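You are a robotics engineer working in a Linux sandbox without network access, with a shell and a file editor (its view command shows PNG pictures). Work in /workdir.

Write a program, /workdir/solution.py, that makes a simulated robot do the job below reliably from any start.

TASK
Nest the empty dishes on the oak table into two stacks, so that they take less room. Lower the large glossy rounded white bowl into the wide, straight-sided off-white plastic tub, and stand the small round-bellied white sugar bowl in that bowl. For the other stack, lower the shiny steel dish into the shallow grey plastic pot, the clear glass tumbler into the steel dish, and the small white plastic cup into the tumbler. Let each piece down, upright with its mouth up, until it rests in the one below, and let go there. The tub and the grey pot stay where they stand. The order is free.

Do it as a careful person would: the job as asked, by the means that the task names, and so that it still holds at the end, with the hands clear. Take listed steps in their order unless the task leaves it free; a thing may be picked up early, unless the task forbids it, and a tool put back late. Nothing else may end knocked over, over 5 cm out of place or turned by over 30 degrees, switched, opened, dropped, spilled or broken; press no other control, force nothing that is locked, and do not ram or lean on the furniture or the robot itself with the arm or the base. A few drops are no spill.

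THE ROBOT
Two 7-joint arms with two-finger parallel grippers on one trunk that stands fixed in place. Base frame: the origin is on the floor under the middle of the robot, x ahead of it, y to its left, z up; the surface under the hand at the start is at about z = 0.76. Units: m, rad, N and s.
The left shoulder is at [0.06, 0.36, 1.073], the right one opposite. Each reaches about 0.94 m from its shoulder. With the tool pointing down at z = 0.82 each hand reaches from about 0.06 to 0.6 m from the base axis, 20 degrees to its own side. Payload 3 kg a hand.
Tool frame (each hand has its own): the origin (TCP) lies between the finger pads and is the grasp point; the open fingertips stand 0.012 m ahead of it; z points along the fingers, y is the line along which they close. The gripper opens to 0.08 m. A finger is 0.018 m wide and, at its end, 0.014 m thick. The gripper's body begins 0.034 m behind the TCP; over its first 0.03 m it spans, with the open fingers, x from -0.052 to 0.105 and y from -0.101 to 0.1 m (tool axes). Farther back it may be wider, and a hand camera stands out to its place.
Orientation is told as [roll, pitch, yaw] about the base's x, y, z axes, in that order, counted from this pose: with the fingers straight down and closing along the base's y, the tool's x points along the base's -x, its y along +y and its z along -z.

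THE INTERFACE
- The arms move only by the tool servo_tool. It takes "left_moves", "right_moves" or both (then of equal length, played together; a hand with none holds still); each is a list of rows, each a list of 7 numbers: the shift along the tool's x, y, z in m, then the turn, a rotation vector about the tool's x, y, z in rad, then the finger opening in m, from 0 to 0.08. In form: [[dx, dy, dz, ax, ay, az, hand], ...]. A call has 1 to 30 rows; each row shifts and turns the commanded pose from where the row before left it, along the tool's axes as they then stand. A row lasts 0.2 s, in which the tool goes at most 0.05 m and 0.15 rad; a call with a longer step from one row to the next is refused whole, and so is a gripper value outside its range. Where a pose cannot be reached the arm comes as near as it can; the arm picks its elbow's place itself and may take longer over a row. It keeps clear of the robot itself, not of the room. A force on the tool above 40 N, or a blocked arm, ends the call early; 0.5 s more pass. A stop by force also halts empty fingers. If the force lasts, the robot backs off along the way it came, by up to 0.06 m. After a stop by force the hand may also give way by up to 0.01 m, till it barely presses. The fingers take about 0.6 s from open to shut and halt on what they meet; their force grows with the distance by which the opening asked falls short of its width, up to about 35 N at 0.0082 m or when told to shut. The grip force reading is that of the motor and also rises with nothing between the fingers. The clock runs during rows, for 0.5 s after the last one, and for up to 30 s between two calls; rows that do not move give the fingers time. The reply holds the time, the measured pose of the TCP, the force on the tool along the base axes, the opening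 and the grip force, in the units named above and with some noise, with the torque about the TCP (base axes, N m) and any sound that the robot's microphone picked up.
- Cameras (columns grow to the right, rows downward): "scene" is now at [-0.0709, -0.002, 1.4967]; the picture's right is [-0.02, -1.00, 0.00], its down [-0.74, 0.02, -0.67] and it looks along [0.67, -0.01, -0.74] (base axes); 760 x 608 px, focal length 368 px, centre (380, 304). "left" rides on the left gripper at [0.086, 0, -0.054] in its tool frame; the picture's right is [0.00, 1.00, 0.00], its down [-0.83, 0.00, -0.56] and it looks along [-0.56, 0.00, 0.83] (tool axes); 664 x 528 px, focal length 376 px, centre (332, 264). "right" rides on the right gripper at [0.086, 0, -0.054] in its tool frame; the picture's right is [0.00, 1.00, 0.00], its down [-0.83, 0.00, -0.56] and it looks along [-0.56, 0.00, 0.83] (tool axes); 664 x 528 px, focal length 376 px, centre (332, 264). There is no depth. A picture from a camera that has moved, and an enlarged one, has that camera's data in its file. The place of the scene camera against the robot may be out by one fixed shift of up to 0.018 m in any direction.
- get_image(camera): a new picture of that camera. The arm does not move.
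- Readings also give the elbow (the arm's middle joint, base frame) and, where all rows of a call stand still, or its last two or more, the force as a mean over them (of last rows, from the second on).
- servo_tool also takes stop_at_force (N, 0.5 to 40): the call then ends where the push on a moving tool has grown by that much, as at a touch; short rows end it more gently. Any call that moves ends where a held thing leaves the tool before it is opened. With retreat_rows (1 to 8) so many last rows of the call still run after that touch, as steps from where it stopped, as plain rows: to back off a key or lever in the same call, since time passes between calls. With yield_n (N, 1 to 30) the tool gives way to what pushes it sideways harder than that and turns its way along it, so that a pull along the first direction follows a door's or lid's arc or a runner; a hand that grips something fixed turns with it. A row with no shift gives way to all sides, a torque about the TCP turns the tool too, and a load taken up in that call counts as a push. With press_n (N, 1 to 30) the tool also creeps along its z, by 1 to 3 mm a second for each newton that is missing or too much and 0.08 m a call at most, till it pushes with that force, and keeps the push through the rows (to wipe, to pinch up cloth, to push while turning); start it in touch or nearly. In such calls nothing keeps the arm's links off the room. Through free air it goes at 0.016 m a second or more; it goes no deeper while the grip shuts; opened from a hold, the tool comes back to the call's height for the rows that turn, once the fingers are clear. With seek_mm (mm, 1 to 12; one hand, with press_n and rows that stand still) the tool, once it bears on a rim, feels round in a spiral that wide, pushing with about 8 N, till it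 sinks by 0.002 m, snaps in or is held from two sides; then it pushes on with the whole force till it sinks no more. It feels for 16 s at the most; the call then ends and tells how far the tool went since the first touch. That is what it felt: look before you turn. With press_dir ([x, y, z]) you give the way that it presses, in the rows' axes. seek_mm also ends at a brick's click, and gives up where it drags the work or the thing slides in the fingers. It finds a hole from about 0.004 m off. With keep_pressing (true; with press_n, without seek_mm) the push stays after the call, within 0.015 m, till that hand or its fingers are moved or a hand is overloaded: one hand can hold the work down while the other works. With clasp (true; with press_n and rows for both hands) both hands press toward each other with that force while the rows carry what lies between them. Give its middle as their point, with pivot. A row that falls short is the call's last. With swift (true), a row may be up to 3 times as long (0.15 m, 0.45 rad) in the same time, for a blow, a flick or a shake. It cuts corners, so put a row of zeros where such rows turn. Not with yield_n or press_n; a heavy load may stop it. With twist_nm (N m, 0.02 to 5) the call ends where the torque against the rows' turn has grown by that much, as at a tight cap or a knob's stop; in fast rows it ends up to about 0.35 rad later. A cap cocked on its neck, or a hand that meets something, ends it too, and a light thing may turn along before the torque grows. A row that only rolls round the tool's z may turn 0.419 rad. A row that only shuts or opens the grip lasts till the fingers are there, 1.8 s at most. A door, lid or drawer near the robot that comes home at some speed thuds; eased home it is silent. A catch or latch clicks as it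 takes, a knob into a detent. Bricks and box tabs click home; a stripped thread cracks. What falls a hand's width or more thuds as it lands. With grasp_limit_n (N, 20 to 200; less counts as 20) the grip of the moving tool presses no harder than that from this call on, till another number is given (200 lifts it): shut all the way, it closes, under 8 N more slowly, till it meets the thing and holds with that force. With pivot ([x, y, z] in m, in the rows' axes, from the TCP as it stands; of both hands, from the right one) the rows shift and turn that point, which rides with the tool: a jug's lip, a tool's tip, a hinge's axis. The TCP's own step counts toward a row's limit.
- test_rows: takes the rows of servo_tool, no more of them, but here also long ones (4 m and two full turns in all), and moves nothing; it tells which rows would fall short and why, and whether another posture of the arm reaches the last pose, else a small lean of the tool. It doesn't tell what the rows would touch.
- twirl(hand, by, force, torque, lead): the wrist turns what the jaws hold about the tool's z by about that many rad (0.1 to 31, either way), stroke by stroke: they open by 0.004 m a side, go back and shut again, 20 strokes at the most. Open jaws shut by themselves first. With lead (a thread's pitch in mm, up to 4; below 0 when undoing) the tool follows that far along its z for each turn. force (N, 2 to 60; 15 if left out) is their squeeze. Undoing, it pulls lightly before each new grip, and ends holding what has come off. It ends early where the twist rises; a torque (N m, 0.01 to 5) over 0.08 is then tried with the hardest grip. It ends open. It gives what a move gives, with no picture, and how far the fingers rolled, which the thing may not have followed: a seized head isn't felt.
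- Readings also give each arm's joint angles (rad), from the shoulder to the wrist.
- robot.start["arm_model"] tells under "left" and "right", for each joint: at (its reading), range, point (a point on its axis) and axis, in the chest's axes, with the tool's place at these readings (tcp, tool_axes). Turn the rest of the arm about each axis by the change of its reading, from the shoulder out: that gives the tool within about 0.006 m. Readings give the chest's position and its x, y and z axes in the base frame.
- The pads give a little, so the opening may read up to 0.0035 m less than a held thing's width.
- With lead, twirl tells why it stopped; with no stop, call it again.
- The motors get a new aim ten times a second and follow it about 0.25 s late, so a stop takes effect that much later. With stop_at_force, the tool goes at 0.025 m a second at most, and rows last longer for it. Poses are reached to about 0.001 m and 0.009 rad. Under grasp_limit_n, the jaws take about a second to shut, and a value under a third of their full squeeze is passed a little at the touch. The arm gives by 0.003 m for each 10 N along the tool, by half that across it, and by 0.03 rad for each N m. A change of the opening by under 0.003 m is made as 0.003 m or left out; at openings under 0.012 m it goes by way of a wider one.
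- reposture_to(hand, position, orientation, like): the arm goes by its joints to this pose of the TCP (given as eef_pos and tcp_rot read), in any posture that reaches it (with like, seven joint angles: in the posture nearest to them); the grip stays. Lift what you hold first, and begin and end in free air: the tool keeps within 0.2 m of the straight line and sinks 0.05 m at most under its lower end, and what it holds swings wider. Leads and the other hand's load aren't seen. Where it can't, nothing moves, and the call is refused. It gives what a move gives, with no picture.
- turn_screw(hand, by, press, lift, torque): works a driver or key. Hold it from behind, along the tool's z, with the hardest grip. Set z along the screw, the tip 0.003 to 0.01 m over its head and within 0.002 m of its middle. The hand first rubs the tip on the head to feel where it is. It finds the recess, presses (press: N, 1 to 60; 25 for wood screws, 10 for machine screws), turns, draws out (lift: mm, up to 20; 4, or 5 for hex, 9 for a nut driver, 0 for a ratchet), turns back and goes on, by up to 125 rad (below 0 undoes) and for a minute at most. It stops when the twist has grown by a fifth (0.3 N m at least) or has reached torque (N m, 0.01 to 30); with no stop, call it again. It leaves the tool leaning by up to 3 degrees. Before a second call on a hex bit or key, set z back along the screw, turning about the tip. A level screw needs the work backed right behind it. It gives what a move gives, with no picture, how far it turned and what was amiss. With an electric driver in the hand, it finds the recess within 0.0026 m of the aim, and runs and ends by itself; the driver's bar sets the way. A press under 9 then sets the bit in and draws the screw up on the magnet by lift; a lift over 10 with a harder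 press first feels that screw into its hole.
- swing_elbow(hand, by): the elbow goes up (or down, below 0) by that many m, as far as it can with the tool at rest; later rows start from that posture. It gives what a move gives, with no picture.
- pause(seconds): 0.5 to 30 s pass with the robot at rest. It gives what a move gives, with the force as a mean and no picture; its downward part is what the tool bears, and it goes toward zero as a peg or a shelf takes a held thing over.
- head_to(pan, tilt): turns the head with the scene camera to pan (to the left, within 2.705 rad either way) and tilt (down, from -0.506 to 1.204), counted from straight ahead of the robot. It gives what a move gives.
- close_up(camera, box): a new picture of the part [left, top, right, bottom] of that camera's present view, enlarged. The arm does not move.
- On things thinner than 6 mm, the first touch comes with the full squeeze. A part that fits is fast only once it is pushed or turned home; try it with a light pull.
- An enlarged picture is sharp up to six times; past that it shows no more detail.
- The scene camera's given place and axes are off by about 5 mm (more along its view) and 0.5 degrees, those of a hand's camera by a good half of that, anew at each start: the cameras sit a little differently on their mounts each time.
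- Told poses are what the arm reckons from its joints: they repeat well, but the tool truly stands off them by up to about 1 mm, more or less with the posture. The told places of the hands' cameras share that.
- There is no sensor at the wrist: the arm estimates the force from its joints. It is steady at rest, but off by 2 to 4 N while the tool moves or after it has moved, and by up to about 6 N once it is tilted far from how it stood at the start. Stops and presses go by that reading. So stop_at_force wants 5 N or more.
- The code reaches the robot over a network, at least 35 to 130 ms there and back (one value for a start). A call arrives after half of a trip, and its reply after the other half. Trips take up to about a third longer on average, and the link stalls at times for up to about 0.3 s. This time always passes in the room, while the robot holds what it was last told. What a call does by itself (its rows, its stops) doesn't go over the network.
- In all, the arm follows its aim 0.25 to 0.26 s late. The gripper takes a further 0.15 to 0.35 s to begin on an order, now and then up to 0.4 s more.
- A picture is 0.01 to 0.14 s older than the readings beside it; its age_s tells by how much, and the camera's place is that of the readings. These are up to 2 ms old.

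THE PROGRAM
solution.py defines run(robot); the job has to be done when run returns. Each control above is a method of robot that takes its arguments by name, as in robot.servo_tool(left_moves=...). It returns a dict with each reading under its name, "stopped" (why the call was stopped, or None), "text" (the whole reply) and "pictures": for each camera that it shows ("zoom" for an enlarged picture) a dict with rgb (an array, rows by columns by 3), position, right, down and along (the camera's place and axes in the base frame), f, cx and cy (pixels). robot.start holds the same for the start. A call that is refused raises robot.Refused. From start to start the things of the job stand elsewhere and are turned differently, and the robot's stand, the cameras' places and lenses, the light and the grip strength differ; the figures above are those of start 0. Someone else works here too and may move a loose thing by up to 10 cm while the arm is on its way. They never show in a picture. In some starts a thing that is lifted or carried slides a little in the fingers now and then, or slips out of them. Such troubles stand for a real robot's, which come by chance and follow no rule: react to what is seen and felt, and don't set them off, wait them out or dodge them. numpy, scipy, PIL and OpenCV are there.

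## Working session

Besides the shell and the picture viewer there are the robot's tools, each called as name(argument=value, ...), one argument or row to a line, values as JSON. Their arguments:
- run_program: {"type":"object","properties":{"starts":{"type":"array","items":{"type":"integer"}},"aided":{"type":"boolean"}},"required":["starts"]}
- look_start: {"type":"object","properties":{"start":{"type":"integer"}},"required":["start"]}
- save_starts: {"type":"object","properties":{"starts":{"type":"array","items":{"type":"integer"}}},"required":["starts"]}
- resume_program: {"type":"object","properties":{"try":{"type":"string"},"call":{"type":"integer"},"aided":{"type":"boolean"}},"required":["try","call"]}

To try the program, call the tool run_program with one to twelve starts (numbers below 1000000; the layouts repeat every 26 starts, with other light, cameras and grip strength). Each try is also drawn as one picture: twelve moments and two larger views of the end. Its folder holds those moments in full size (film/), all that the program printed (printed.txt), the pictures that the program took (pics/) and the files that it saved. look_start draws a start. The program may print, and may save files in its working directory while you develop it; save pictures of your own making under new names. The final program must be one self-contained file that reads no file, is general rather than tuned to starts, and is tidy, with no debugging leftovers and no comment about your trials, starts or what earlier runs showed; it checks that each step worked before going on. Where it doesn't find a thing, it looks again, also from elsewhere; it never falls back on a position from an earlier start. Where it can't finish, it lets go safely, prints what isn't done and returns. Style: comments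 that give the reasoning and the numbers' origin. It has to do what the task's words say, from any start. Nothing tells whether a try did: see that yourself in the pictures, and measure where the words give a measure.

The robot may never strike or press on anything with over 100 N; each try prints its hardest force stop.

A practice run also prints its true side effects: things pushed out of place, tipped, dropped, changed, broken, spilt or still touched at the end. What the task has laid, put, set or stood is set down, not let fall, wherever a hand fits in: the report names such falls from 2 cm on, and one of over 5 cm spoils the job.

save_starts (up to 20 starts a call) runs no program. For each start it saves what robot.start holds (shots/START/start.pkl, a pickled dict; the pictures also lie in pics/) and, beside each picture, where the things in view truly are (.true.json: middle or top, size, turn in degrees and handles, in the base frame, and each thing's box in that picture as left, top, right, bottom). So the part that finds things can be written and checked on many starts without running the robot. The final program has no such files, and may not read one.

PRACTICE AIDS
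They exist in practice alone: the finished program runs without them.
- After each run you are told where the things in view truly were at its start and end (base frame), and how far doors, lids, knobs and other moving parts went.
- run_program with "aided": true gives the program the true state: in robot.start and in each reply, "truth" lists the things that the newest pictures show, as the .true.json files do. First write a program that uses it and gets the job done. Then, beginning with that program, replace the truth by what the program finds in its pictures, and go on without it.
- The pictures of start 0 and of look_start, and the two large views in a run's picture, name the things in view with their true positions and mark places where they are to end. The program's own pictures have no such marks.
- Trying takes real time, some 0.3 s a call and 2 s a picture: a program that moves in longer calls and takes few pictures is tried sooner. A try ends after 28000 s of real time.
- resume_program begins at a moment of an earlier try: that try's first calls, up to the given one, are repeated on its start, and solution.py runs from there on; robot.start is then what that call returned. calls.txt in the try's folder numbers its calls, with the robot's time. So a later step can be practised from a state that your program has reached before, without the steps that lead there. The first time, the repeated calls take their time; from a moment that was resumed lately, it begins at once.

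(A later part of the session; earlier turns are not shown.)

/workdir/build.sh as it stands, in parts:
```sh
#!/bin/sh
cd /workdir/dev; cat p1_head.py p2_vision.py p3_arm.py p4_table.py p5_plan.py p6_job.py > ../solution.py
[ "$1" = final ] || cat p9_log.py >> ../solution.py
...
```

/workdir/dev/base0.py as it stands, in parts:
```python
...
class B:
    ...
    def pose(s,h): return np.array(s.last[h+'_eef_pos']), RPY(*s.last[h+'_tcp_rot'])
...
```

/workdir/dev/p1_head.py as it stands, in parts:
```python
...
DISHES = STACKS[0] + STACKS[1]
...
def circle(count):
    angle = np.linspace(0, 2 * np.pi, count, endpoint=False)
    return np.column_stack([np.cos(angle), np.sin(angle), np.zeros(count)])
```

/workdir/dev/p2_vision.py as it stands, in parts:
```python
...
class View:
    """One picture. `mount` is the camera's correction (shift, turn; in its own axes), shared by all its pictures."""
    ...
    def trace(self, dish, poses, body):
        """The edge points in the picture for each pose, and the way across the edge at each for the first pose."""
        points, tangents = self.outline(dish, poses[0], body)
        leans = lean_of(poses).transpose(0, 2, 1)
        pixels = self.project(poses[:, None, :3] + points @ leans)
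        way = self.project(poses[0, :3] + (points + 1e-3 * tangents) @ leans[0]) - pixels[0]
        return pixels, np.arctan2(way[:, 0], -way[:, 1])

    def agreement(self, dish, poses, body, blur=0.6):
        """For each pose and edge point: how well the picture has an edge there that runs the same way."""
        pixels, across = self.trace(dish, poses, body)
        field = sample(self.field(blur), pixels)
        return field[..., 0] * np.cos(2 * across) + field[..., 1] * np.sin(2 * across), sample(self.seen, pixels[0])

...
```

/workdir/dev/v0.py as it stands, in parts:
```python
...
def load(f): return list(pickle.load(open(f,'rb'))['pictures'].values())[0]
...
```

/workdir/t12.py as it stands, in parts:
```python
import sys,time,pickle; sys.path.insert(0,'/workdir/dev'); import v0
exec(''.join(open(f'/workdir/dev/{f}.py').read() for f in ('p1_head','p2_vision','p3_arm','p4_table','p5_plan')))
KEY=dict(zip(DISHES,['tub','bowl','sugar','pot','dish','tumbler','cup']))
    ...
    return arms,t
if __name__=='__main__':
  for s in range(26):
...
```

```bash
cd /workdir; sed -i "s/^def _log(\*a): .*/_LF=open('log.txt','w')\ndef _log(*a): print('[%d %.0fs]'%(_S['n'],_S['t']),*a,flush=True,file=_LF)\ndef print(*a,**k):\n    import builtins; builtins.print(*a,**k)\n    if 'file' not in k: builtins.print('>>>',*a,file=_LF,flush=True)/" dev/p9_log.py
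cat > dev/cv.py <<'E'
import sys,time,pickle,glob; sys.path.insert(0,'/workdir/dev')
exec(''.join(open(f'/workdir/dev/{f}.py').read() for f in ('p1_head','p2_vision')))
BY={d.name:d for d in DISHES}
def loadc(f):
    c=pickle.load(open(f,'rb')); a=c['axes']
    v=View(dict(rgb=c['rgb'],position=c['place'],right=a[:,0],down=a[:,1],along=a[:,2],f=c['focal'],cx=c['centre'][0]+.5,cy=c['centre'][1]+.5),c['mount']); v.seen=c['seen'].astype(np.float32)
    return v,c
def draw(v,d,pose,body=True,k=1.6):
    im=cv2.resize((v.rgb[...,::-1]*(0.55+0.45*v.seen[...,None])).astype(np.uint8),None,fx=k,fy=k)
    px,_=v.trace(d,pose[None],body); ag,_=v.agreement(d,pose[None],body)
    for q,a in zip(px[0],ag[0]): cv2.circle(im,tuple(np.round(np.clip((q+.5)*k,-1e4,1e4)).astype(int)),1,(0,255,0) if a>.3 else (0,0,255),-1)
    return im
def grid(tiles,cols,out):
    tiles=[cv2.resize(t,tiles[0].shape[1::-1]) for t in tiles]
    while len(tiles)%cols: tiles.append(tiles[0]*0)
    cv2.imwrite(out,np.vstack([np.hstack(tiles[i:i+cols]) for i in range(0,len(tiles),cols)]))
if __name__=='__main__':
    T=[]
    for f in sys.argv[2:]:
        v,c=loadc(f); im=draw(v,BY[c['dish']],c['pose'],c['body'],1.2); cv2.putText(im,f[-24:],(2,14),0,.5,(255,255,0)); T.append(im)
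    grid(T,int(sys.argv[1]),'/workdir/pics/a.png')
E
ls runs/009_start203 | head -30 | tr '\n' ' '; head -40 runs/009_start203/printed.txt | cut -c1-170; python dev/cv.py 4 $(ls runs/009_start203/c0*.pkl | head -8)
```

```text
c029_bowl.pkl c031_bowl.pkl c033_bowl.pkl c037_bowl.pkl c070_bowl.pkl c073_bowl.pkl c101_bowl.pkl c103_bowl.pkl c105_bowl.pkl c109_bowl.pkl c142_bowl.pkl c144_bowl.pkl c146_bowl.pkl c150_bowl.pkl c183_bowl.pkl c186_bowl.pkl c188_bowl.pkl c192_bowl.pkl c225_bowl.pkl c227_bowl.pkl c229_bowl.pkl c233_bowl.pkl c266_bowl.pkl c268_bowl.pkl c270_bowl.pkl c274_bowl.pkl c307_bowl.pkl c310_bowl.pkl c312_bowl.pkl c316_bowl.pkl [24 36s]   confirm bowl 9 sup 0.15 shown 0.00 d [-11.6   6.9  -8.3 -30.3  38.4] err [-255.  -285.     9.7] tilt 2.8/0 (old) NO
[24 36s]   confirm steel dish 9 sup 0.23 shown 0.44 d [  0.7  -1.1  -4.7 -41.  -30.4] err [ -17.2 -167.6   -0.9] tilt 2.9/0 (old) NO
[24 36s] survey {'scene': [9, 2, 23, -1, 1, 0], 'left': [1, -1, -5, -2, 9, -4], 'right': [1, -2, -4, 1, -1, -2]} nested [] missing []
[24 36s]     bowl [ 0.7728 -0.1502  0.85  ] err [ 0.8 -0.2 -0. ] tilt 0.0/0 (old)
[24 36s]     tub [ 0.5303 -0.4406  0.835 ] err [ 1.3 -0.6  0. ] tilt 0.0/0 (old)
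[24 36s]     grey pot [0.5685 0.0062 0.8   ] err [0.5 0.2 0. ] tilt 0.0/0 (old)
[24 36s]     steel dish [0.5877 0.1725 0.7955] err [ 0.7  0.5 -0.3] tilt 0.0/0 (old)
[24 36s]     sugar bowl [0.8803 0.0162 0.825 ] err [1.3 0.2 0.5] tilt 0.0/0 (old)
[24 36s]     cup [0.3517 0.1752 0.85  ] err [ 0.7  0.2 -0. ] tilt 0.0/0 (old)
[24 36s]     tumbler [0.3777 0.3214 0.852 ] err [ 0.7  0.4 -0. ] tilt 0.0/0 (old)
[25 36s] ROUTE bowl right [-0.135  0.     0.2  ] 0.0 lift 0.930 cost 0.28 None 1.0s [-0.002 -0.504 -0.183  2.276 -0.122  1.609 -0.143]
[26 49s]   grip 0.04 -> 0.0401 0.1 F [-1.8, -1.1, -0.8]
[28 54s]   move r [ 0.757 -0.071  0.97  -0.135  0.     0.2  ] off [-0.2 -0.9 -0.2] F [-1.5, -0.3, -1.0] op 0.0401 
[29 54s]   confirm bowl 1 sup 0.57 shown 1.00 d [-0.6 -0.1  1.3 -0.   0. ] err [ 0.2 -0.3  1.3] tilt 0.0/0 
[30 59s]   move r [ 0.756 -0.071  0.867 -0.135  0.     0.2  ] off [ 0.4 -0.7  0.7] F [-0.8, -0.2, -0.3] op 0.0401 
[31 59s]   confirm bowl 1 sup 0.50 shown 0.46 d [-0.3 -0.4  1.6  0.   0. ] err [-0.  -0.8  1.6] tilt 0.0/0 
[32 61s]   move r [ 0.756 -0.072  0.842 -0.135  0.     0.2  ] off [0.3 0.3 0. ] F [-1.7, -2.3, -0.5] op 0.0401 
[33 61s]   confirm bowl 1 sup 0.38 shown 0.25 d [ 0.1  0.2  1.8 -0.   0. ] err [ 0.  -0.6  1.8] tilt 0.0/0 
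[34 62s]   grip 0.0 -> 0.004 43.8 F [-1.1, -2.0, -0.1]
[35 66s]   move r [ 0.756 -0.072  1.012 -0.135  0.     0.2  ] off [-0.   0.6 -0.4] F [-0.6, -1.5, -4.8] op 0.004 
[36 69s]   move r [ 0.53  -0.36   1.012 -0.135  0.     0.   ] off [-1.1  1.1  0.4] F [-0.2, -0.9, -4.4] op 0.004 
[37 69s]   confirm bowl 1 sup 0.18 shown 0.12 d [ 6.1 -0.1  0.2 -6.2 35.8] err [-0.4 -1.8 -0.3] tilt 2.1/2 NO
[38 71s]   move r [ 0.529 -0.359  1.012 -0.136  0.    -0.002] off [0.1 0.  0.4] F [-0.4, -0.9, -4.4] op 0.004 
[39 74s]   move r [ 0.756 -0.072  1.012 -0.135  0.     0.2  ] off [ 0.2 -0.4 -0. ] F [-1.2, -1.3, -2.6] op 0.004 
[41 88s]   move r [ 0.756 -0.072  0.832 -0.135  0.     0.2  ] off [ 0.6 -0.1 10. ] F [-1.4, -1.7, -2.7] op 0.004 TOUCH
[42 89s]   grip 0.04 -> 0.0399 0.0 F [-1.5, -0.8, -0.4]
Looking again: the bowl has shifted in the fingers.
[43 92s]   move r [ 0.757 -0.072  0.97  -0.138 -0.002  0.204] off [-0.5  0.  -0.4] F [-1.0, -1.1, -0.6] op 0.0399 
[65 127s]   confirm tub 9 sup 0.52 shown 0.00 d [-1.1  0.   1.7  0.9 -1.1] err [ 0.3 -0.5  1.7] tilt 0.1/0 (old) 
[65 127s]   confirm bowl 9 sup 0.54 shown 0.00 d [  5.3   1.2   0.8 -11.1 -10.5] err [ 0.7 -1.   0.8] tilt 0.9/0 (old) 
[65 127s]   confirm sugar bowl 9 sup 0.47 shown 0.00 d [ -1.1  -0.1   1.3  -6.9 -22.4] err [ 1.  -0.1  1.8] tilt 1.3/0 (old) 
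[65 127s]   confirm grey pot 9 sup 0.47 shown 0.00 d [ 0.2 -0.   0.   5.8 -2.2] err [0.8 0.3 0. ] tilt 0.4/0 (old) 
[65 127s]   confirm steel dish 9 sup 0.48 shown 0.86 d [-0.2 -0.2 -0.2  2.6 -2. ] err [ 0.5  0.4 -0.4] tilt 0.2/0 (old) 
[65 127s]   confirm tumbler 9 sup 0.38 shown 1.00 d [ -0.1   0.2  -1.5 -27.9 -17.9] err [ 1.4 -0.7 -1.5] tilt 1.9/0 (old) 
[65 127s]   confirm cup 9 sup 0.46 shown 0.39 d [-0.1 -0.   0.9  6.5 -2.2] err [0.8 0.5 0.9] tilt 0.4/0 (old) 
[65 127s]   confirm bowl 9 sup 0.12 shown 0.00 d [-7.3  8.7 -6.   2.9  9.4] err [-254.3 -282.8   12. ] tilt 0.6/0 (old) NO
[65 127s]   confirm steel dish 9 sup 0.23 shown 0.00 d [  2.6  -5.6   1.4  21.2 -22.3] err [ -15.5 -171.     5.2] tilt 1.8/0 (old) NO
[65 127s] survey {'scene': [9, 2, 23, -1, 1, 0], 'left': [1, -1, -5, -2, 9, -4], 'right': [1, -2, -4, 1, -1, -2]} nested [] missing []
[65 127s]     bowl [ 0.772  -0.1508  0.85  ] err [-5.  -1.8 -0. ] tilt 0.0/0 (old)
[65 127s]     tub [ 0.5303 -0.4406  0.835 ] err [ 1.3 -0.6  0. ] tilt 0.0/0 (old)
```

View /workdir/pics/a.png

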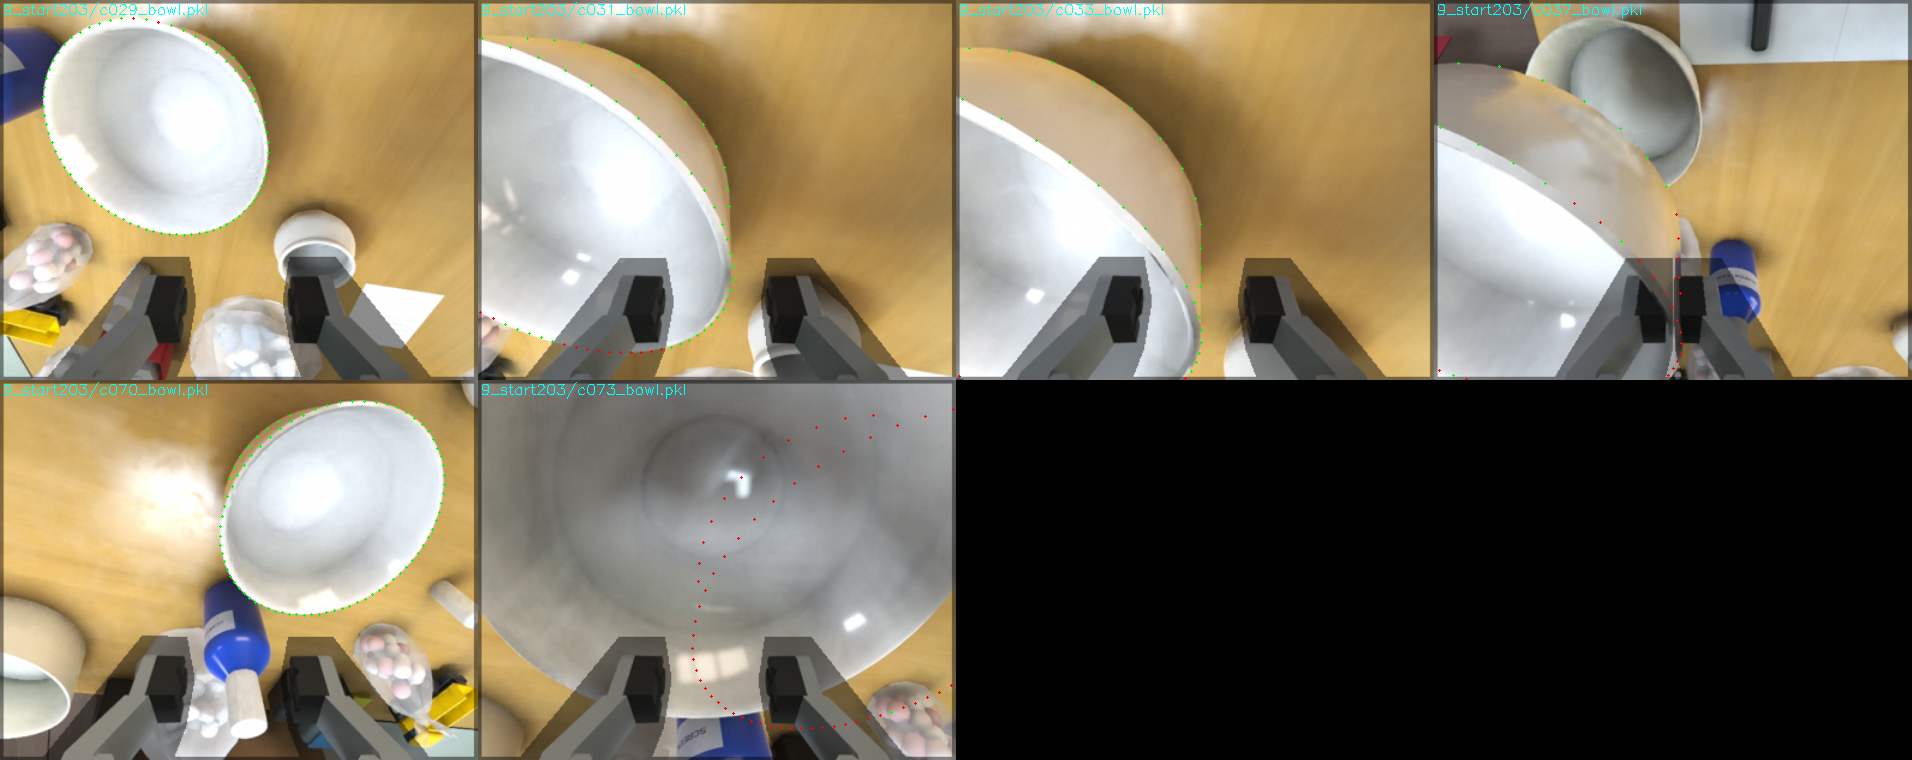

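```bash
cd /workdir; cat build.sh; wc -l dev/p*.py; cat dev/p1_head.py dev/p2_vision.py
```

```text
#!/bin/sh
cd /workdir/dev; cat p1_head.py p2_vision.py p3_arm.py p4_table.py p5_plan.py p6_job.py > ../solution.py
[ "$1" = final ] || cat p9_log.py >> ../solution.py
python -m py_compile ../solution.py
   66 dev/p1_head.py
  262 dev/p2_vision.py
  109 dev/p3_arm.py
   72 dev/p4_table.py
  151 dev/p5_plan.py
  234 dev/p6_job.py
   63 dev/p9_log.py
  957 total
"""Nest the dishes on the oak table into two stacks."""
from copy import copy
from dataclasses import dataclass

import cv2
import numpy as np
from scipy.ndimage import binary_dilation, binary_opening, distance_transform_edt, map_coordinates
from scipy.optimize import least_squares, linear_sum_assignment
from scipy.spatial.transform import Rotation

TABLE = 0.76
UP = np.array([0.0, 0.0, 1.0])
SIDE = {"left": 1.0, "right": -1.0}


@dataclass(frozen=True)
class Dish:
    """A round dish; all sizes are measured on the dishes themselves."""
    name: str
    wall: tuple           # (radius, height) of the outer wall, from the foot to the rim
    mouth: float          # inner radius at the rim
    rings: tuple          # (radius, height) of the circles that show as edges inside it
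    seat: float = 0.0     # height of its foot over the foot of the dish it rests in
    play: float = 0.006   # how far that height may be off
    loose: float = 0.0    # finger opening to go in and out with
    tight: float = 0.0    # finger opening to ask for to hold it

    @property
    def rim(self):
        return self.wall[-1][0]

    @property
    def height(self):
        return self.wall[-1][1]

    @property
    def radius(self):
        return max(r for r, _ in self.wall)


TUB = Dish("tub", ((0.0762, 0), (0.0832, 0.075)), 0.080, ((0.0725, 0.003),))
BOWL = Dish("bowl", ((0.0445, 0), (0.058, 0.0145), (0.0775, 0.039), (0.0842, 0.09)), 0.080, (), 0.018, 0.016, 0.04, 0.0)
SUGAR = Dish("sugar bowl", ((0.0285, 0), (0.029, 0.005), (0.0415, 0.022), (0.0445, 0.033), (0.042, 0.045),
                            (0.037, 0.057), (0.039, 0.065)), 0.035, ((0.035, 0.065),), 0.004, 0.006, 0.016, 0.048)
POT = Dish("grey pot", ((0.0548, 0), (0.060, 0.04)), 0.057, ((0.0516, 0.004),))
STEEL = Dish("steel dish", ((0.042, 0), (0.0548, 0.0355)), 0.0533, ((0.0403, 0.002),), 0.004, 0.006, 0.044, 0.078)
TUMBLER = Dish("tumbler", ((0.0345, 0), (0.040, 0.092)), 0.0373, ((0.0373, 0.092), (0.0334, 0.012)), 0.002, 0.006, 0.02, 0.053)
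CUP = Dish("cup", ((0.026, 0), (0.0342, 0.09)), 0.031, ((0.031, 0.09), (0.0232, 0.003)), 0.012, 0.006, 0.013, 0.038)
STACKS = ((TUB, BOWL, SUGAR), (POT, STEEL, TUMBLER, CUP))
DISHES = STACKS[0] + STACKS[1]
BELOW = {dish: below for stack in STACKS for below, dish in zip(stack, stack[1:])}


class Setback(Exception):
    """A step didn't work out, and the table has to be looked over again."""


def turn(vector):
    return Rotation.from_rotvec(vector).as_matrix()


def circle(count):
    angle = np.linspace(0, 2 * np.pi, count, endpoint=False)
    return np.column_stack([np.cos(angle), np.sin(angle), np.zeros(count)])


# ---------------------------------------------------------------- seeing
# A dish's pose is [x, y, z, tilt about x, tilt about y] of the middle of its rim.

def standing(dish, xy, foot=TABLE):
    return np.array([xy[0], xy[1], foot + dish.height, 0.0, 0.0])


def lean_of(pose):
    pose = np.asarray(pose)
    return turn(np.concatenate([pose[..., 3:], np.zeros_like(pose[..., :1])], -1))


def body_of(dish, pose, grown=0.0):
    """Points on the dish's outer wall."""
    rings = [(radius + grown) * circle(24) + (height - dish.height) * UP for radius, height in dish.wall]
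    return pose[:3] + np.vstack(rings) @ lean_of(pose).T


def tones(rgb):
    """Brightness and warmth, both in steps of about a grey level. Warmth tells oak from dishes, also in shadow."""
    red, green, blue = np.moveaxis(rgb.astype(np.float32), -1, 0)
    return np.dstack([80 * np.log((red + green + blue) / 3 + 30), 150 * (red - blue) / (red + blue + 40)])


def edge_field(image):
    """Edges as doubled-angle vectors, so that light-on-dark and dark-on-light count alike.

    Each is scaled by the strongest edge nearby, so a crisp edge reads near 1 in any light. Grain (under
    2 levels a pixel) reads near 0, and so does a shadow's edge, which is as steep blurred as it is sharp.
    """
    def slopes(blur):
        smooth = cv2.GaussianBlur(image, (0, 0), blur)
        gx, gy = (cv2.Sobel(smooth, cv2.CV_32F, *order, scale=1 / 8) for order in ((1, 0), (0, 1)))
        return (gx * gx).sum(-1), (gy * gy).sum(-1), (gx * gy).sum(-1)

    xx, yy, xy = slopes(0.7)
    scale = cv2.dilate(xx + yy, np.ones((3, 3))) + 3 * sum(slopes(4)[:2]) + 2.0 ** 2
    return np.dstack([(xx - yy) / scale, 2 * xy / scale])


def sample(image, pixels):
    """Bilinear values of an image at pixels of any shape; zero outside it."""
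    flat = np.clip(pixels, -5, 5000).reshape(-1, pixels.shape[-2], 2).astype(np.float32)
    return cv2.remap(image, flat, None, cv2.INTER_LINEAR).reshape(pixels.shape[:-1] + image.shape[2:])


class View:
    """One picture. `mount` is the camera's correction (shift, turn; in its own axes), shared by all its pictures."""

    def __init__(self, picture, mount, hidden=(), scale=1.0):
        self.mount = mount
        self.told_place = np.array(picture["position"], float)
        self.told_axes = Rotation.from_matrix(np.column_stack(
            [picture["right"], picture["down"], picture["along"]])).as_matrix()
        self.focal = picture["f"] * scale
        self.centre = np.array([picture["cx"], picture["cy"]]) * scale - 0.5      # pixel i has its middle at i + 0.5
        self.rgb = cv2.resize(picture["rgb"], None, fx=scale, fy=scale, interpolation=cv2.INTER_AREA)
        self.tones = tones(self.rgb)
        self.edges = edge_field(self.tones)
        self.seen = cv2.erode(1 - self.cover(hidden), np.ones((7, 7)), borderValue=0)
        self.fields = {}

    def without(self, solids):
        """The same picture with the parts left out that these convex point sets cover."""
        view = copy(self)
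        view.seen, view.fields = self.seen * (1 - self.cover(solids)), {}
        return view

    def cover(self, solids):
        mask = np.zeros(self.tones.shape[:2], np.float32)
        for points in solids:
            cv2.fillConvexPoly(mask, cv2.convexHull(np.clip(self.project(points), -5000, 5000).round().astype(np.int32)), 1)
        return mask

    def field(self, blur):
        if blur not in self.fields:
            self.fields[blur] = cv2.GaussianBlur(self.edges * self.seen[..., None], (0, 0), blur)
        return self.fields[blur]

    def frame(self, mount=None):
        mount = self.mount if mount is None else mount
        return self.told_place + self.told_axes @ mount[:3], self.told_axes @ turn(mount[3:])

    def project(self, points, mount=None):
        place, axes = self.frame(mount)
        local = (points - place) @ axes
        return local[..., :2] / np.maximum(local[..., 2:], 0.005) * self.focal + self.centre

    def shown(self, dish, pose):
        """The share of a dish's rim that lies in the picture and isn't hidden."""
        return sample(self.seen, self.project(pose[:3] + dish.rim * circle(48) @ lean_of(pose).T)).mean()

    def outline(self, dish, pose, body):
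        """The dish's edges as this camera sees them: points and tangents in the plane of its rim."""
        around = circle(72)
        along = np.cross(UP, around)
        eye = (self.frame()[0] - pose[:3]) @ lean_of(pose)
        eye[2] = max(eye[2], 0.02)

        def cast(radius, height):
            """Seen from the eye, a circle lower down covers a smaller one in the rim's plane."""
            shrink = eye[2] / (eye[2] + dish.height - height)
            return (1 - shrink) * eye * [1, 1, 0] + shrink * radius * around

        points, tangents = [around * dish.rim], [along]
        for radius, height in dish.rings:
            ring = cast(radius, height)
            in_sight = np.linalg.norm(ring, axis=1) < dish.mouth + 1e-4
            points.append(ring[in_sight])
            tangents.append(along[in_sight])
        if body:
            rings = np.array([cast(*ring) for ring in dish.wall])
            hull = rings[(rings * around).sum(-1).argmax(0), np.arange(len(around))]
            hull = np.vstack([hull, hull[:1]])
            way = np.r_[0, np.linalg.norm(np.diff(hull, axis=0), axis=1).cumsum()]
            even = np.arange(0, way[-1], 2 * np.pi * dish.rim / len(around))
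            hull = np.column_stack([np.interp(even, way, column) for column in hull.T])
            chord = np.roll(hull, -1, 0) - np.roll(hull, 1, 0)
            apart = np.linalg.norm(hull, axis=1) > dish.rim + 0.003
            points.append(hull[apart])
            tangents.append((chord / np.linalg.norm(chord, axis=1)[:, None])[apart])
        return np.vstack(points), np.vstack(tangents)

    def trace(self, dish, poses, body):
        """The edge points in the picture for each pose, and the way across the edge at each for the first pose."""
        points, tangents = self.outline(dish, poses[0], body)
        leans = lean_of(poses).transpose(0, 2, 1)
        pixels = self.project(poses[:, None, :3] + points @ leans)
        way = self.project(poses[0, :3] + (points + 1e-3 * tangents) @ leans[0]) - pixels[0]
        return pixels, np.arctan2(way[:, 0], -way[:, 1])

    def agreement(self, dish, poses, body, blur=0.6):
        """For each pose and edge point: how well the picture has an edge there that runs the same way."""
        pixels, across = self.trace(dish, poses, body)
        field = sample(self.field(blur), pixels)
        return field[..., 0] * np.cos(2 * across) + field[..., 1] * np.sin(2 * across), sample(self.seen, pixels[0])

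    def slopes(self, dish, pose, body):
        """By how many pixels each visible edge point moves across its edge, per unit of each number of the pose."""
        pixels, across = self.trace(dish, pose + 1e-4 * np.eye(6, 5, -1), body)
        moved = (pixels[1:] - pixels[0]) / 1e-4
        return (moved[..., 0] * np.cos(across) + moved[..., 1] * np.sin(across))[:, sample(self.seen, pixels[0]) > 0.5]

    def rim_map(self, dish, height, xs, ys):
        """Evidence for the dish's rim around each (x, y) of a grid at that height, and the share of it in view."""
        step = xs[1] - xs[0]
        pad = int(dish.rim / step) + 4
        grow = np.arange(-pad, pad + 1) * step
        gx, gy = np.meshgrid(np.r_[xs[0] + grow[:pad], xs, xs[-1] + grow[-pad:]],
                             np.r_[ys[0] + grow[:pad], ys, ys[-1] + grow[-pad:]])
        pixels = self.project(np.dstack([gx, gy, np.full_like(gx, height)]))
        seen = cv2.erode(sample(self.seen, pixels), np.ones((3, 3)))
        field = edge_field(sample(cv2.GaussianBlur(self.tones, (0, 0), 0.8), pixels)) * seen[..., None]
        kx, ky = np.meshgrid(grow, grow)
        ring = np.exp(-0.5 * ((np.hypot(kx, ky) - dish.rim) / 0.0025) ** 2)
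        ring /= ring.sum()
        angle = 2 * np.arctan2(ky, kx)
        evidence = (cv2.filter2D(field[..., 0], -1, ring * np.cos(angle))
                    + cv2.filter2D(field[..., 1], -1, ring * np.sin(angle)))
        return evidence[pad:-pad, pad:-pad], cv2.filter2D(seen, -1, ring)[pad:-pad, pad:-pad]


def fit(views, dish, guess, doubt, body=True):
    """The pose near `guess` whose edges fit the pictures best; `doubt` is how far each number may be off.

    A shrinking random search, on blurred edges first, as edges give no slope from afar. Its steps are shaped
    to move the edges by a given number of pixels, so it also follows ways that the pictures barely tell apart.
    """
    random = np.random.default_rng(0)
    doubt = np.maximum(doubt, 1e-7)
    slopes = np.hstack([view.slopes(dish, guess, body) for view in views]) * doubt[:, None]
    stiffness = slopes @ slopes.T / max(slopes.shape[1], 1)
    pose = guess
    for stage, (pixels, blur) in enumerate(((20, 2.5), (5, 2.5), (2.5, 1.3), (1.5, 1.3), (1, 0.6), (0.6, 0.6),
                                            (0.4, 0.6), (0.25, 0.6), (0.15, 0.6))):
        shape = np.linalg.cholesky(np.linalg.inv(stiffness / pixels ** 2 + np.eye(5)))
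        poses = pose + random.standard_normal((200 if stage else 1200, 5)) @ shape.T * doubt
        poses[0] = pose
        score = sum(view.agreement(dish, poses, body, blur)[0].sum(1) for view in views)
        score -= 0.5 * (((poses - guess) / doubt) ** 2).sum(1)
        pose = poses[np.argsort(score)[-(1 + stage):]].mean(0)
    return pose


def support(views, dish, pose, body=True):
    """How well the pictures bear out the dish's visible edges: about 0.5 for the dish, under 0.3 for other things."""
    found = seen = 0.0
    for view in views:
        agreement, visible = view.agreement(dish, pose[None], body)
        found, seen = found + agreement.sum(), seen + visible.sum()
    return found / max(seen, 40.0)


def rim_peaks(views, dish, height, xs, ys, count):
    """The likeliest places of the dish's rim on a grid, best first."""
    evidence, shown = np.sum([view.rim_map(dish, height, xs, ys) for view in views], axis=0)
    score = evidence / (shown + 0.4)      # a glimpse of a rim counts less than a full view
    gx, gy = np.meshgrid(xs, ys)
    peaks = []
    for _ in range(count):
        best = np.unravel_index(score.argmax(), score.shape)
        peaks.append(np.array([gx[best], gy[best], height, 0.0, 0.0]))
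        score[np.hypot(gx - gx[best], gy - gy[best]) < 0.02] = -1
    return peaks


def grid_about(xy, reach):
    steps = np.arange(-reach, reach + 1e-6, 0.002)
    return xy[0] + steps, xy[1] + steps


def sightings(views, dish, pose, slack):
    """The dish fitted in each view by itself, so that a camera's own error doesn't count against it."""
    found = []
    for view in views:
        shown = view.shown(dish, pose)
        if shown > 0.5:
            own = fit([view], dish, pose, [slack, slack, slack, 0, 0])
            found.append((view, own, support([view], dish, own), shown))
    return found


def calibrate(mounts, seen):
    """Corrects the cameras' mounts so that all sightings agree; returns the dishes' places that go with it.

    `seen` maps each dish to its first guess and its sightings. The rims' heights are known, and the hands
    look from several sides, so a camera's offset shows as a disagreement that turns with the hand.
    """
    names = list(mounts)
    doubt = np.array([MOUNT_DOUBT[name] for name in names])

    def errors(values):
        trial = dict(zip(names, values[:doubt.size].reshape(doubt.shape) * doubt))
        rows = [values[:doubt.size]]
        for (guess, found), shift in zip(seen.values(), values[doubt.size:].reshape(-1, 2)):
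            middle = guess[:3] + np.r_[shift * 0.001, 0]
            for view, own, *_ in found:
                name = next(name for name in names if mounts[name] is view.mount)
                rows.append((view.project(middle, trial[name]) - view.project(own[:3])) / 0.5)   # fits hold to 0.5 px
        return np.concatenate(rows)

    first = np.r_[(np.array([mounts[name] for name in names]) / doubt).ravel(), np.zeros(2 * len(seen))]
    values = least_squares(errors, first, loss="soft_l1", f_scale=1.5).x
    for name, mount in zip(names, values[:doubt.size].reshape(doubt.shape) * doubt):
        mounts[name][:] = mount
    return {dish: guess + np.r_[shift * 0.001, 0, 0, 0]
            for (dish, (guess, _)), shift in zip(seen.items(), values[doubt.size:].reshape(-1, 2))}


# How far each camera may be off (shift along its right, down and view; turn about them), from the robot's data.
MOUNT_DOUBT = {"scene": [0.011, 0.011, 0.014, 0.009, 0.009, 0.009],
               "left": [0.003, 0.003, 0.005, 0.005, 0.005, 0.005],
               "right": [0.003, 0.003, 0.005, 0.005, 0.005, 0.005]}


def finger_solids(place, axes, opening):
    """Both fingers as convex point sets: 0.014 m thick at the pad, cranked 0.013 m outward towards the palm."""
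    section = ((0, 0.012), (0.014, 0.012), (0, -0.006), (0.027, -0.026), (0.027, -0.04), (0.008, -0.04))
    return [place + np.array([[x, side * (opening / 2 + y), z] for y, z in section for x in (-0.012, 0.012)]) @ axes.T
            for side in (-1, 1)]
```

```bash
cd /workdir; cat dev/p3_arm.py dev/p4_table.py
```

```text
# ---------------------------------------------------------------- the arms
# A tool's pose is [x, y, z, roll, pitch, yaw], as the robot tells it. Turning the yaw alone keeps a held dish level.

def axes_of(pose):
    angles = np.asarray(pose)[..., 3:]
    return (Rotation.from_euler("xyz", angles.reshape(-1, 3)).as_matrix() * [-1, 1, -1]).reshape(angles.shape + (3,))


def at_height(pose, z):
    pose = np.array(pose, float)
    pose[..., 2] = z
    return pose


def rows_along(poses, opening):
    """The servo's rows that lead from each pose to the next."""
    axes = axes_of(poses)
    shifts = np.einsum("nji,nj->ni", axes[:-1], np.diff(poses[:, :3], axis=0))
    turns = Rotation.from_matrix(axes[:-1].transpose(0, 2, 1) @ axes[1:]).as_rotvec()
    return np.column_stack([shifts, turns, np.full(len(shifts), opening)]).tolist()


class Arm:
    def __init__(self, robot, side):
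        self.robot, self.side = robot, side
        model, chest = robot.start["arm_model"][side], np.array(robot.start["chest axes"])
        self.zero = np.array(model["at"])
        self.low, self.high = np.array(model["range"]).T
        self.points = np.array(model["point"]) @ chest + robot.start["chest position"]
        self.axes = np.array(model["axis"]) @ chest
        self.axes /= np.linalg.norm(self.axes, axis=1)[:, None]
        self.tcp = np.array(model["tcp"]) @ chest + robot.start["chest position"]
        self.tool = Rotation.from_matrix((np.array(model["tool_axes"]) @ chest).T).as_matrix()
        self.asked = 0.08
        self.take(robot.start, 0.0)

    def take(self, reply, yaw):
        """Notes the readings, with the yaw counted on past half a turn so that it lies near `yaw`."""
        self.pose = np.r_[reply[self.side + "_eef_pos"], reply[self.side + "_tcp_rot"]]
        self.pose[5] += 2 * np.pi * np.round((yaw - self.pose[5]) / (2 * np.pi))
        self.joints = np.array(reply[self.side + "_joint angles"])
        self.opening = reply[self.side + "_opening"]

    def move(self, goal, pace=0.04, touch=None):
        """Goes straight to a pose at `pace` m a row, eased at both ends. With `touch` (N), tells if it met something."""
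        gap = goal - self.pose
        count = int(np.ceil(max(np.linalg.norm(gap[:3]) / pace, np.abs(gap[3:]).sum() / 0.14, 0.1))) + 2
        steps = np.minimum(np.minimum(np.arange(1, count + 1), np.arange(count, 0, -1)), 3)
        poses = self.pose + np.outer(np.r_[0, steps.cumsum()] / steps.sum(), gap)
        guard = {"stop_at_force": touch} if touch else {}
        for first in range(0, count, 30):
            part = poses[first:first + 31]
            reply = self.robot.servo_tool(**{self.side + "_moves": rows_along(part, self.asked)}, **guard)
            self.take(reply, part[:, 5].mean())
            if reply["stopped"]:
                if touch:
                    return True
                raise Setback(f"the {self.side} hand was stopped: {reply['stopped']}")
        miss = np.abs(self.pose - goal)
        if miss[:3].max() > 0.006 or miss[3:].max() > 0.05:      # poses are normally reached to 0.001 m and 0.009 rad
            raise Setback(f"the {self.side} hand fell short of its aim")
        return False

    def grip(self, opening):
        self.asked = opening
        self.take(self.robot.servo_tool(**{self.side + "_moves": [[0, 0, 0, 0, 0, 0, opening]]}), self.pose[5])

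    def can_follow(self, poses):
        """The robot's own word on a path; it also knows where the arm would meet the trunk."""
        return "fall short" not in self.robot.test_rows(**{self.side + "_moves": rows_along(poses, self.asked)})["text"]

    def forward(self, joints):
        """For many postures at once: the tool's place and axes, and each joint's point and axis."""
        turned, shift = np.tile(np.eye(3), (len(joints), 1, 1)), 0.0
        points, axes = [], []
        for point, axis, angles in zip(self.points, self.axes, (joints - self.zero).T):
            points.append(turned @ point + shift)
            axes.append(turned @ axis)
            cross = np.cross(np.eye(3), axis)
            turned = turned @ (np.eye(3) + np.multiply.outer(np.sin(angles), cross)
                               + np.multiply.outer(1 - np.cos(angles), cross @ cross))
            shift = points[-1] - turned @ point
        return turned @ self.tcp + shift, turned @ self.tool, np.stack(points, 1), np.stack(axes, 1)

    def rehearse(self, paths):
        """Follows many paths in thought, with the least joint motion, as the arm itself does.

        Returns how near each path takes a joint to its end (rad; below 0 if the tool falls behind), and the
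        joints' points along it.
        """
        joints = np.tile(self.joints, (len(paths), 1))
        low = self.low.copy()
        low[3] = 0.6      # the elbow is straight at 0.47 rad, and the tool is hard to steer near there
        margin, skeleton = np.full(len(paths), np.inf), []
        for poses in paths.transpose(1, 0, 2):
            wanted = axes_of(poses)
            for _ in range(2):
                place, axes, points, spins = self.forward(joints)
                error = np.hstack([poses[:, :3] - place,
                                   Rotation.from_matrix(wanted @ axes.transpose(0, 2, 1)).as_rotvec()])
                levers = np.concatenate([np.cross(spins, place[:, None] - points), spins], 2)
                weights = np.linalg.solve(levers.transpose(0, 2, 1) @ levers + 1e-4 * np.eye(6), error[..., None])
                joints = np.clip(joints + (levers @ weights)[..., 0], self.low, self.high)
            margin = np.minimum(margin, np.minimum(joints - low, self.high - joints).min(1))
            margin[np.linalg.norm(error[:, :3], axis=1) > 0.02] = -1
            skeleton.append(points)
        return margin, np.stack(skeleton, 1)


# ---------------------------------------------------------------- what stands on the table

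CELL = 0.01
CORNER = np.array([0.1, -0.75, TABLE])      # the space that the hands can reach, in cells from this corner
CELLS = (110, 145, 50)


class Table:
    """Where the dishes are, which of them are nested, and what else takes up room."""

    def __init__(self):
        self.poses = {}
        self.nested = set()
        self.clutter = None      # for each cell, the distance to the nearest other thing
        self.inland = None       # for each cell of the top, the distance to the end of the bare oak

    def seat(self, dish):
        """Where a dish rests in the one below it."""
        below = BELOW[dish]
        return standing(dish, self.poses[below], self.poses[below][2] - below.height + dish.seat)

    def map_clutter(self, scene, views):
        """Whatever isn't oak, paper or a dish is a thing; it reaches up to where some camera sees oak past it."""
        cells = CORNER + CELL * np.moveaxis(np.indices(CELLS[:2] + (18,)), 0, -1)      # the tallest thing is 0.16 m
        dishes = [body_of(dish, pose, 0.006) for dish, pose in self.poses.items()]
        oak = other = 0
        for view in views + [scene]:
            pixels = view.project(cells)
            seen = sample(view.without(dishes).seen, pixels) > 0.9
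            light, warmth = np.moveaxis(sample(cv2.GaussianBlur(view.tones, (0, 0), 1), pixels), -1, 0)
            warm = warmth > 0.68 * np.percentile(view.tones[..., 1], 90)      # a wall that mirrors oak reaches 0.6 of it
            oak, other = oak + (seen & warm), other + (seen & ~warm)
        bare = ((oak > 0) & (oak >= other))[..., 0]
        # The scene camera, which has no glare, shows the sheets of paper as the only wide areas of the brightest white.
        light = light[..., 0] * seen[..., 0]
        white = light > 0.3 * np.median(light[bare & seen[..., 0]]) + 0.7 * np.percentile(light, 98.5)
        paper = binary_dilation(binary_opening(white, np.ones((4, 4))), np.ones((7, 7)))
        # The tub stands at the table's right edge. The open carton beyond it has the oak's colour and so can't be
        # carved out; its flap comes to 0.12 m behind the tub's middle and rises to 1.07 m.
        solid, bare = np.zeros(CELLS, bool), binary_opening(bare, np.ones((5, 5)))
        if TUB in self.poses:
            x, y, z = np.round((np.r_[self.poses[TUB][:2] + [0.11, -0.02], 1.08] - CORNER) / CELL).astype(int)
            solid[x:, :y, :z] = True
            bare[:, :y - 3], bare[x, y - 3] = False, True
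        corners = cv2.boxPoints(cv2.minAreaRect(np.argwhere(bare)[:, ::-1].astype(np.float32)))
        top = cv2.fillConvexPoly(np.zeros(CELLS[:2], np.uint8), corners.round().astype(np.int32), 1)
        self.inland = CELL * distance_transform_edt(top)
        things = ((other > 0) & (oak == 0))[..., 0] & ~paper & (self.inland > CELL)
        things = binary_opening(things & (self.room(cells[..., 0, :], clutter=False) > 0.015), np.ones((2, 2)))
        solid[..., :18] |= np.logical_and.accumulate((oak == 0) & things[..., None], axis=2)
        self.height = solid.sum(2)
        self.clutter = CELL * (distance_transform_edt(~solid) - 0.5)

    def free_spots(self, dish):
        """Places on the top where the dish would stand with 0.05 m to spare all round."""
        spots = (CORNER + CELL * np.moveaxis(np.indices(CELLS[:2] + (1,)), 0, -1))[::4, ::4, 0]
        room = np.minimum(self.room(spots + 0.02 * UP, but=[dish]), self.inland[::4, ::4])
        return [standing(dish, xy) for xy in spots[room > dish.radius + 0.05]]

    def room(self, points, but=(), clutter=True):
        """How far each point is from the clutter and from the dishes, other than `but`."""
        gap = np.full(points.shape[:-1], 1.0)
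        if clutter:
            gap = map_coordinates(self.clutter, np.moveaxis((points - CORNER) / CELL, -1, 0), order=1, mode="nearest")
        for dish, pose in self.poses.items():
            if dish not in but:
                out = np.hypot(points[..., 0] - pose[0], points[..., 1] - pose[1]) - dish.radius
                over = points[..., 2] - pose[2]
                gap = np.minimum(gap, np.where((out > 0) & (over > 0), np.hypot(out, over), np.maximum(out, over)))
        return gap
```

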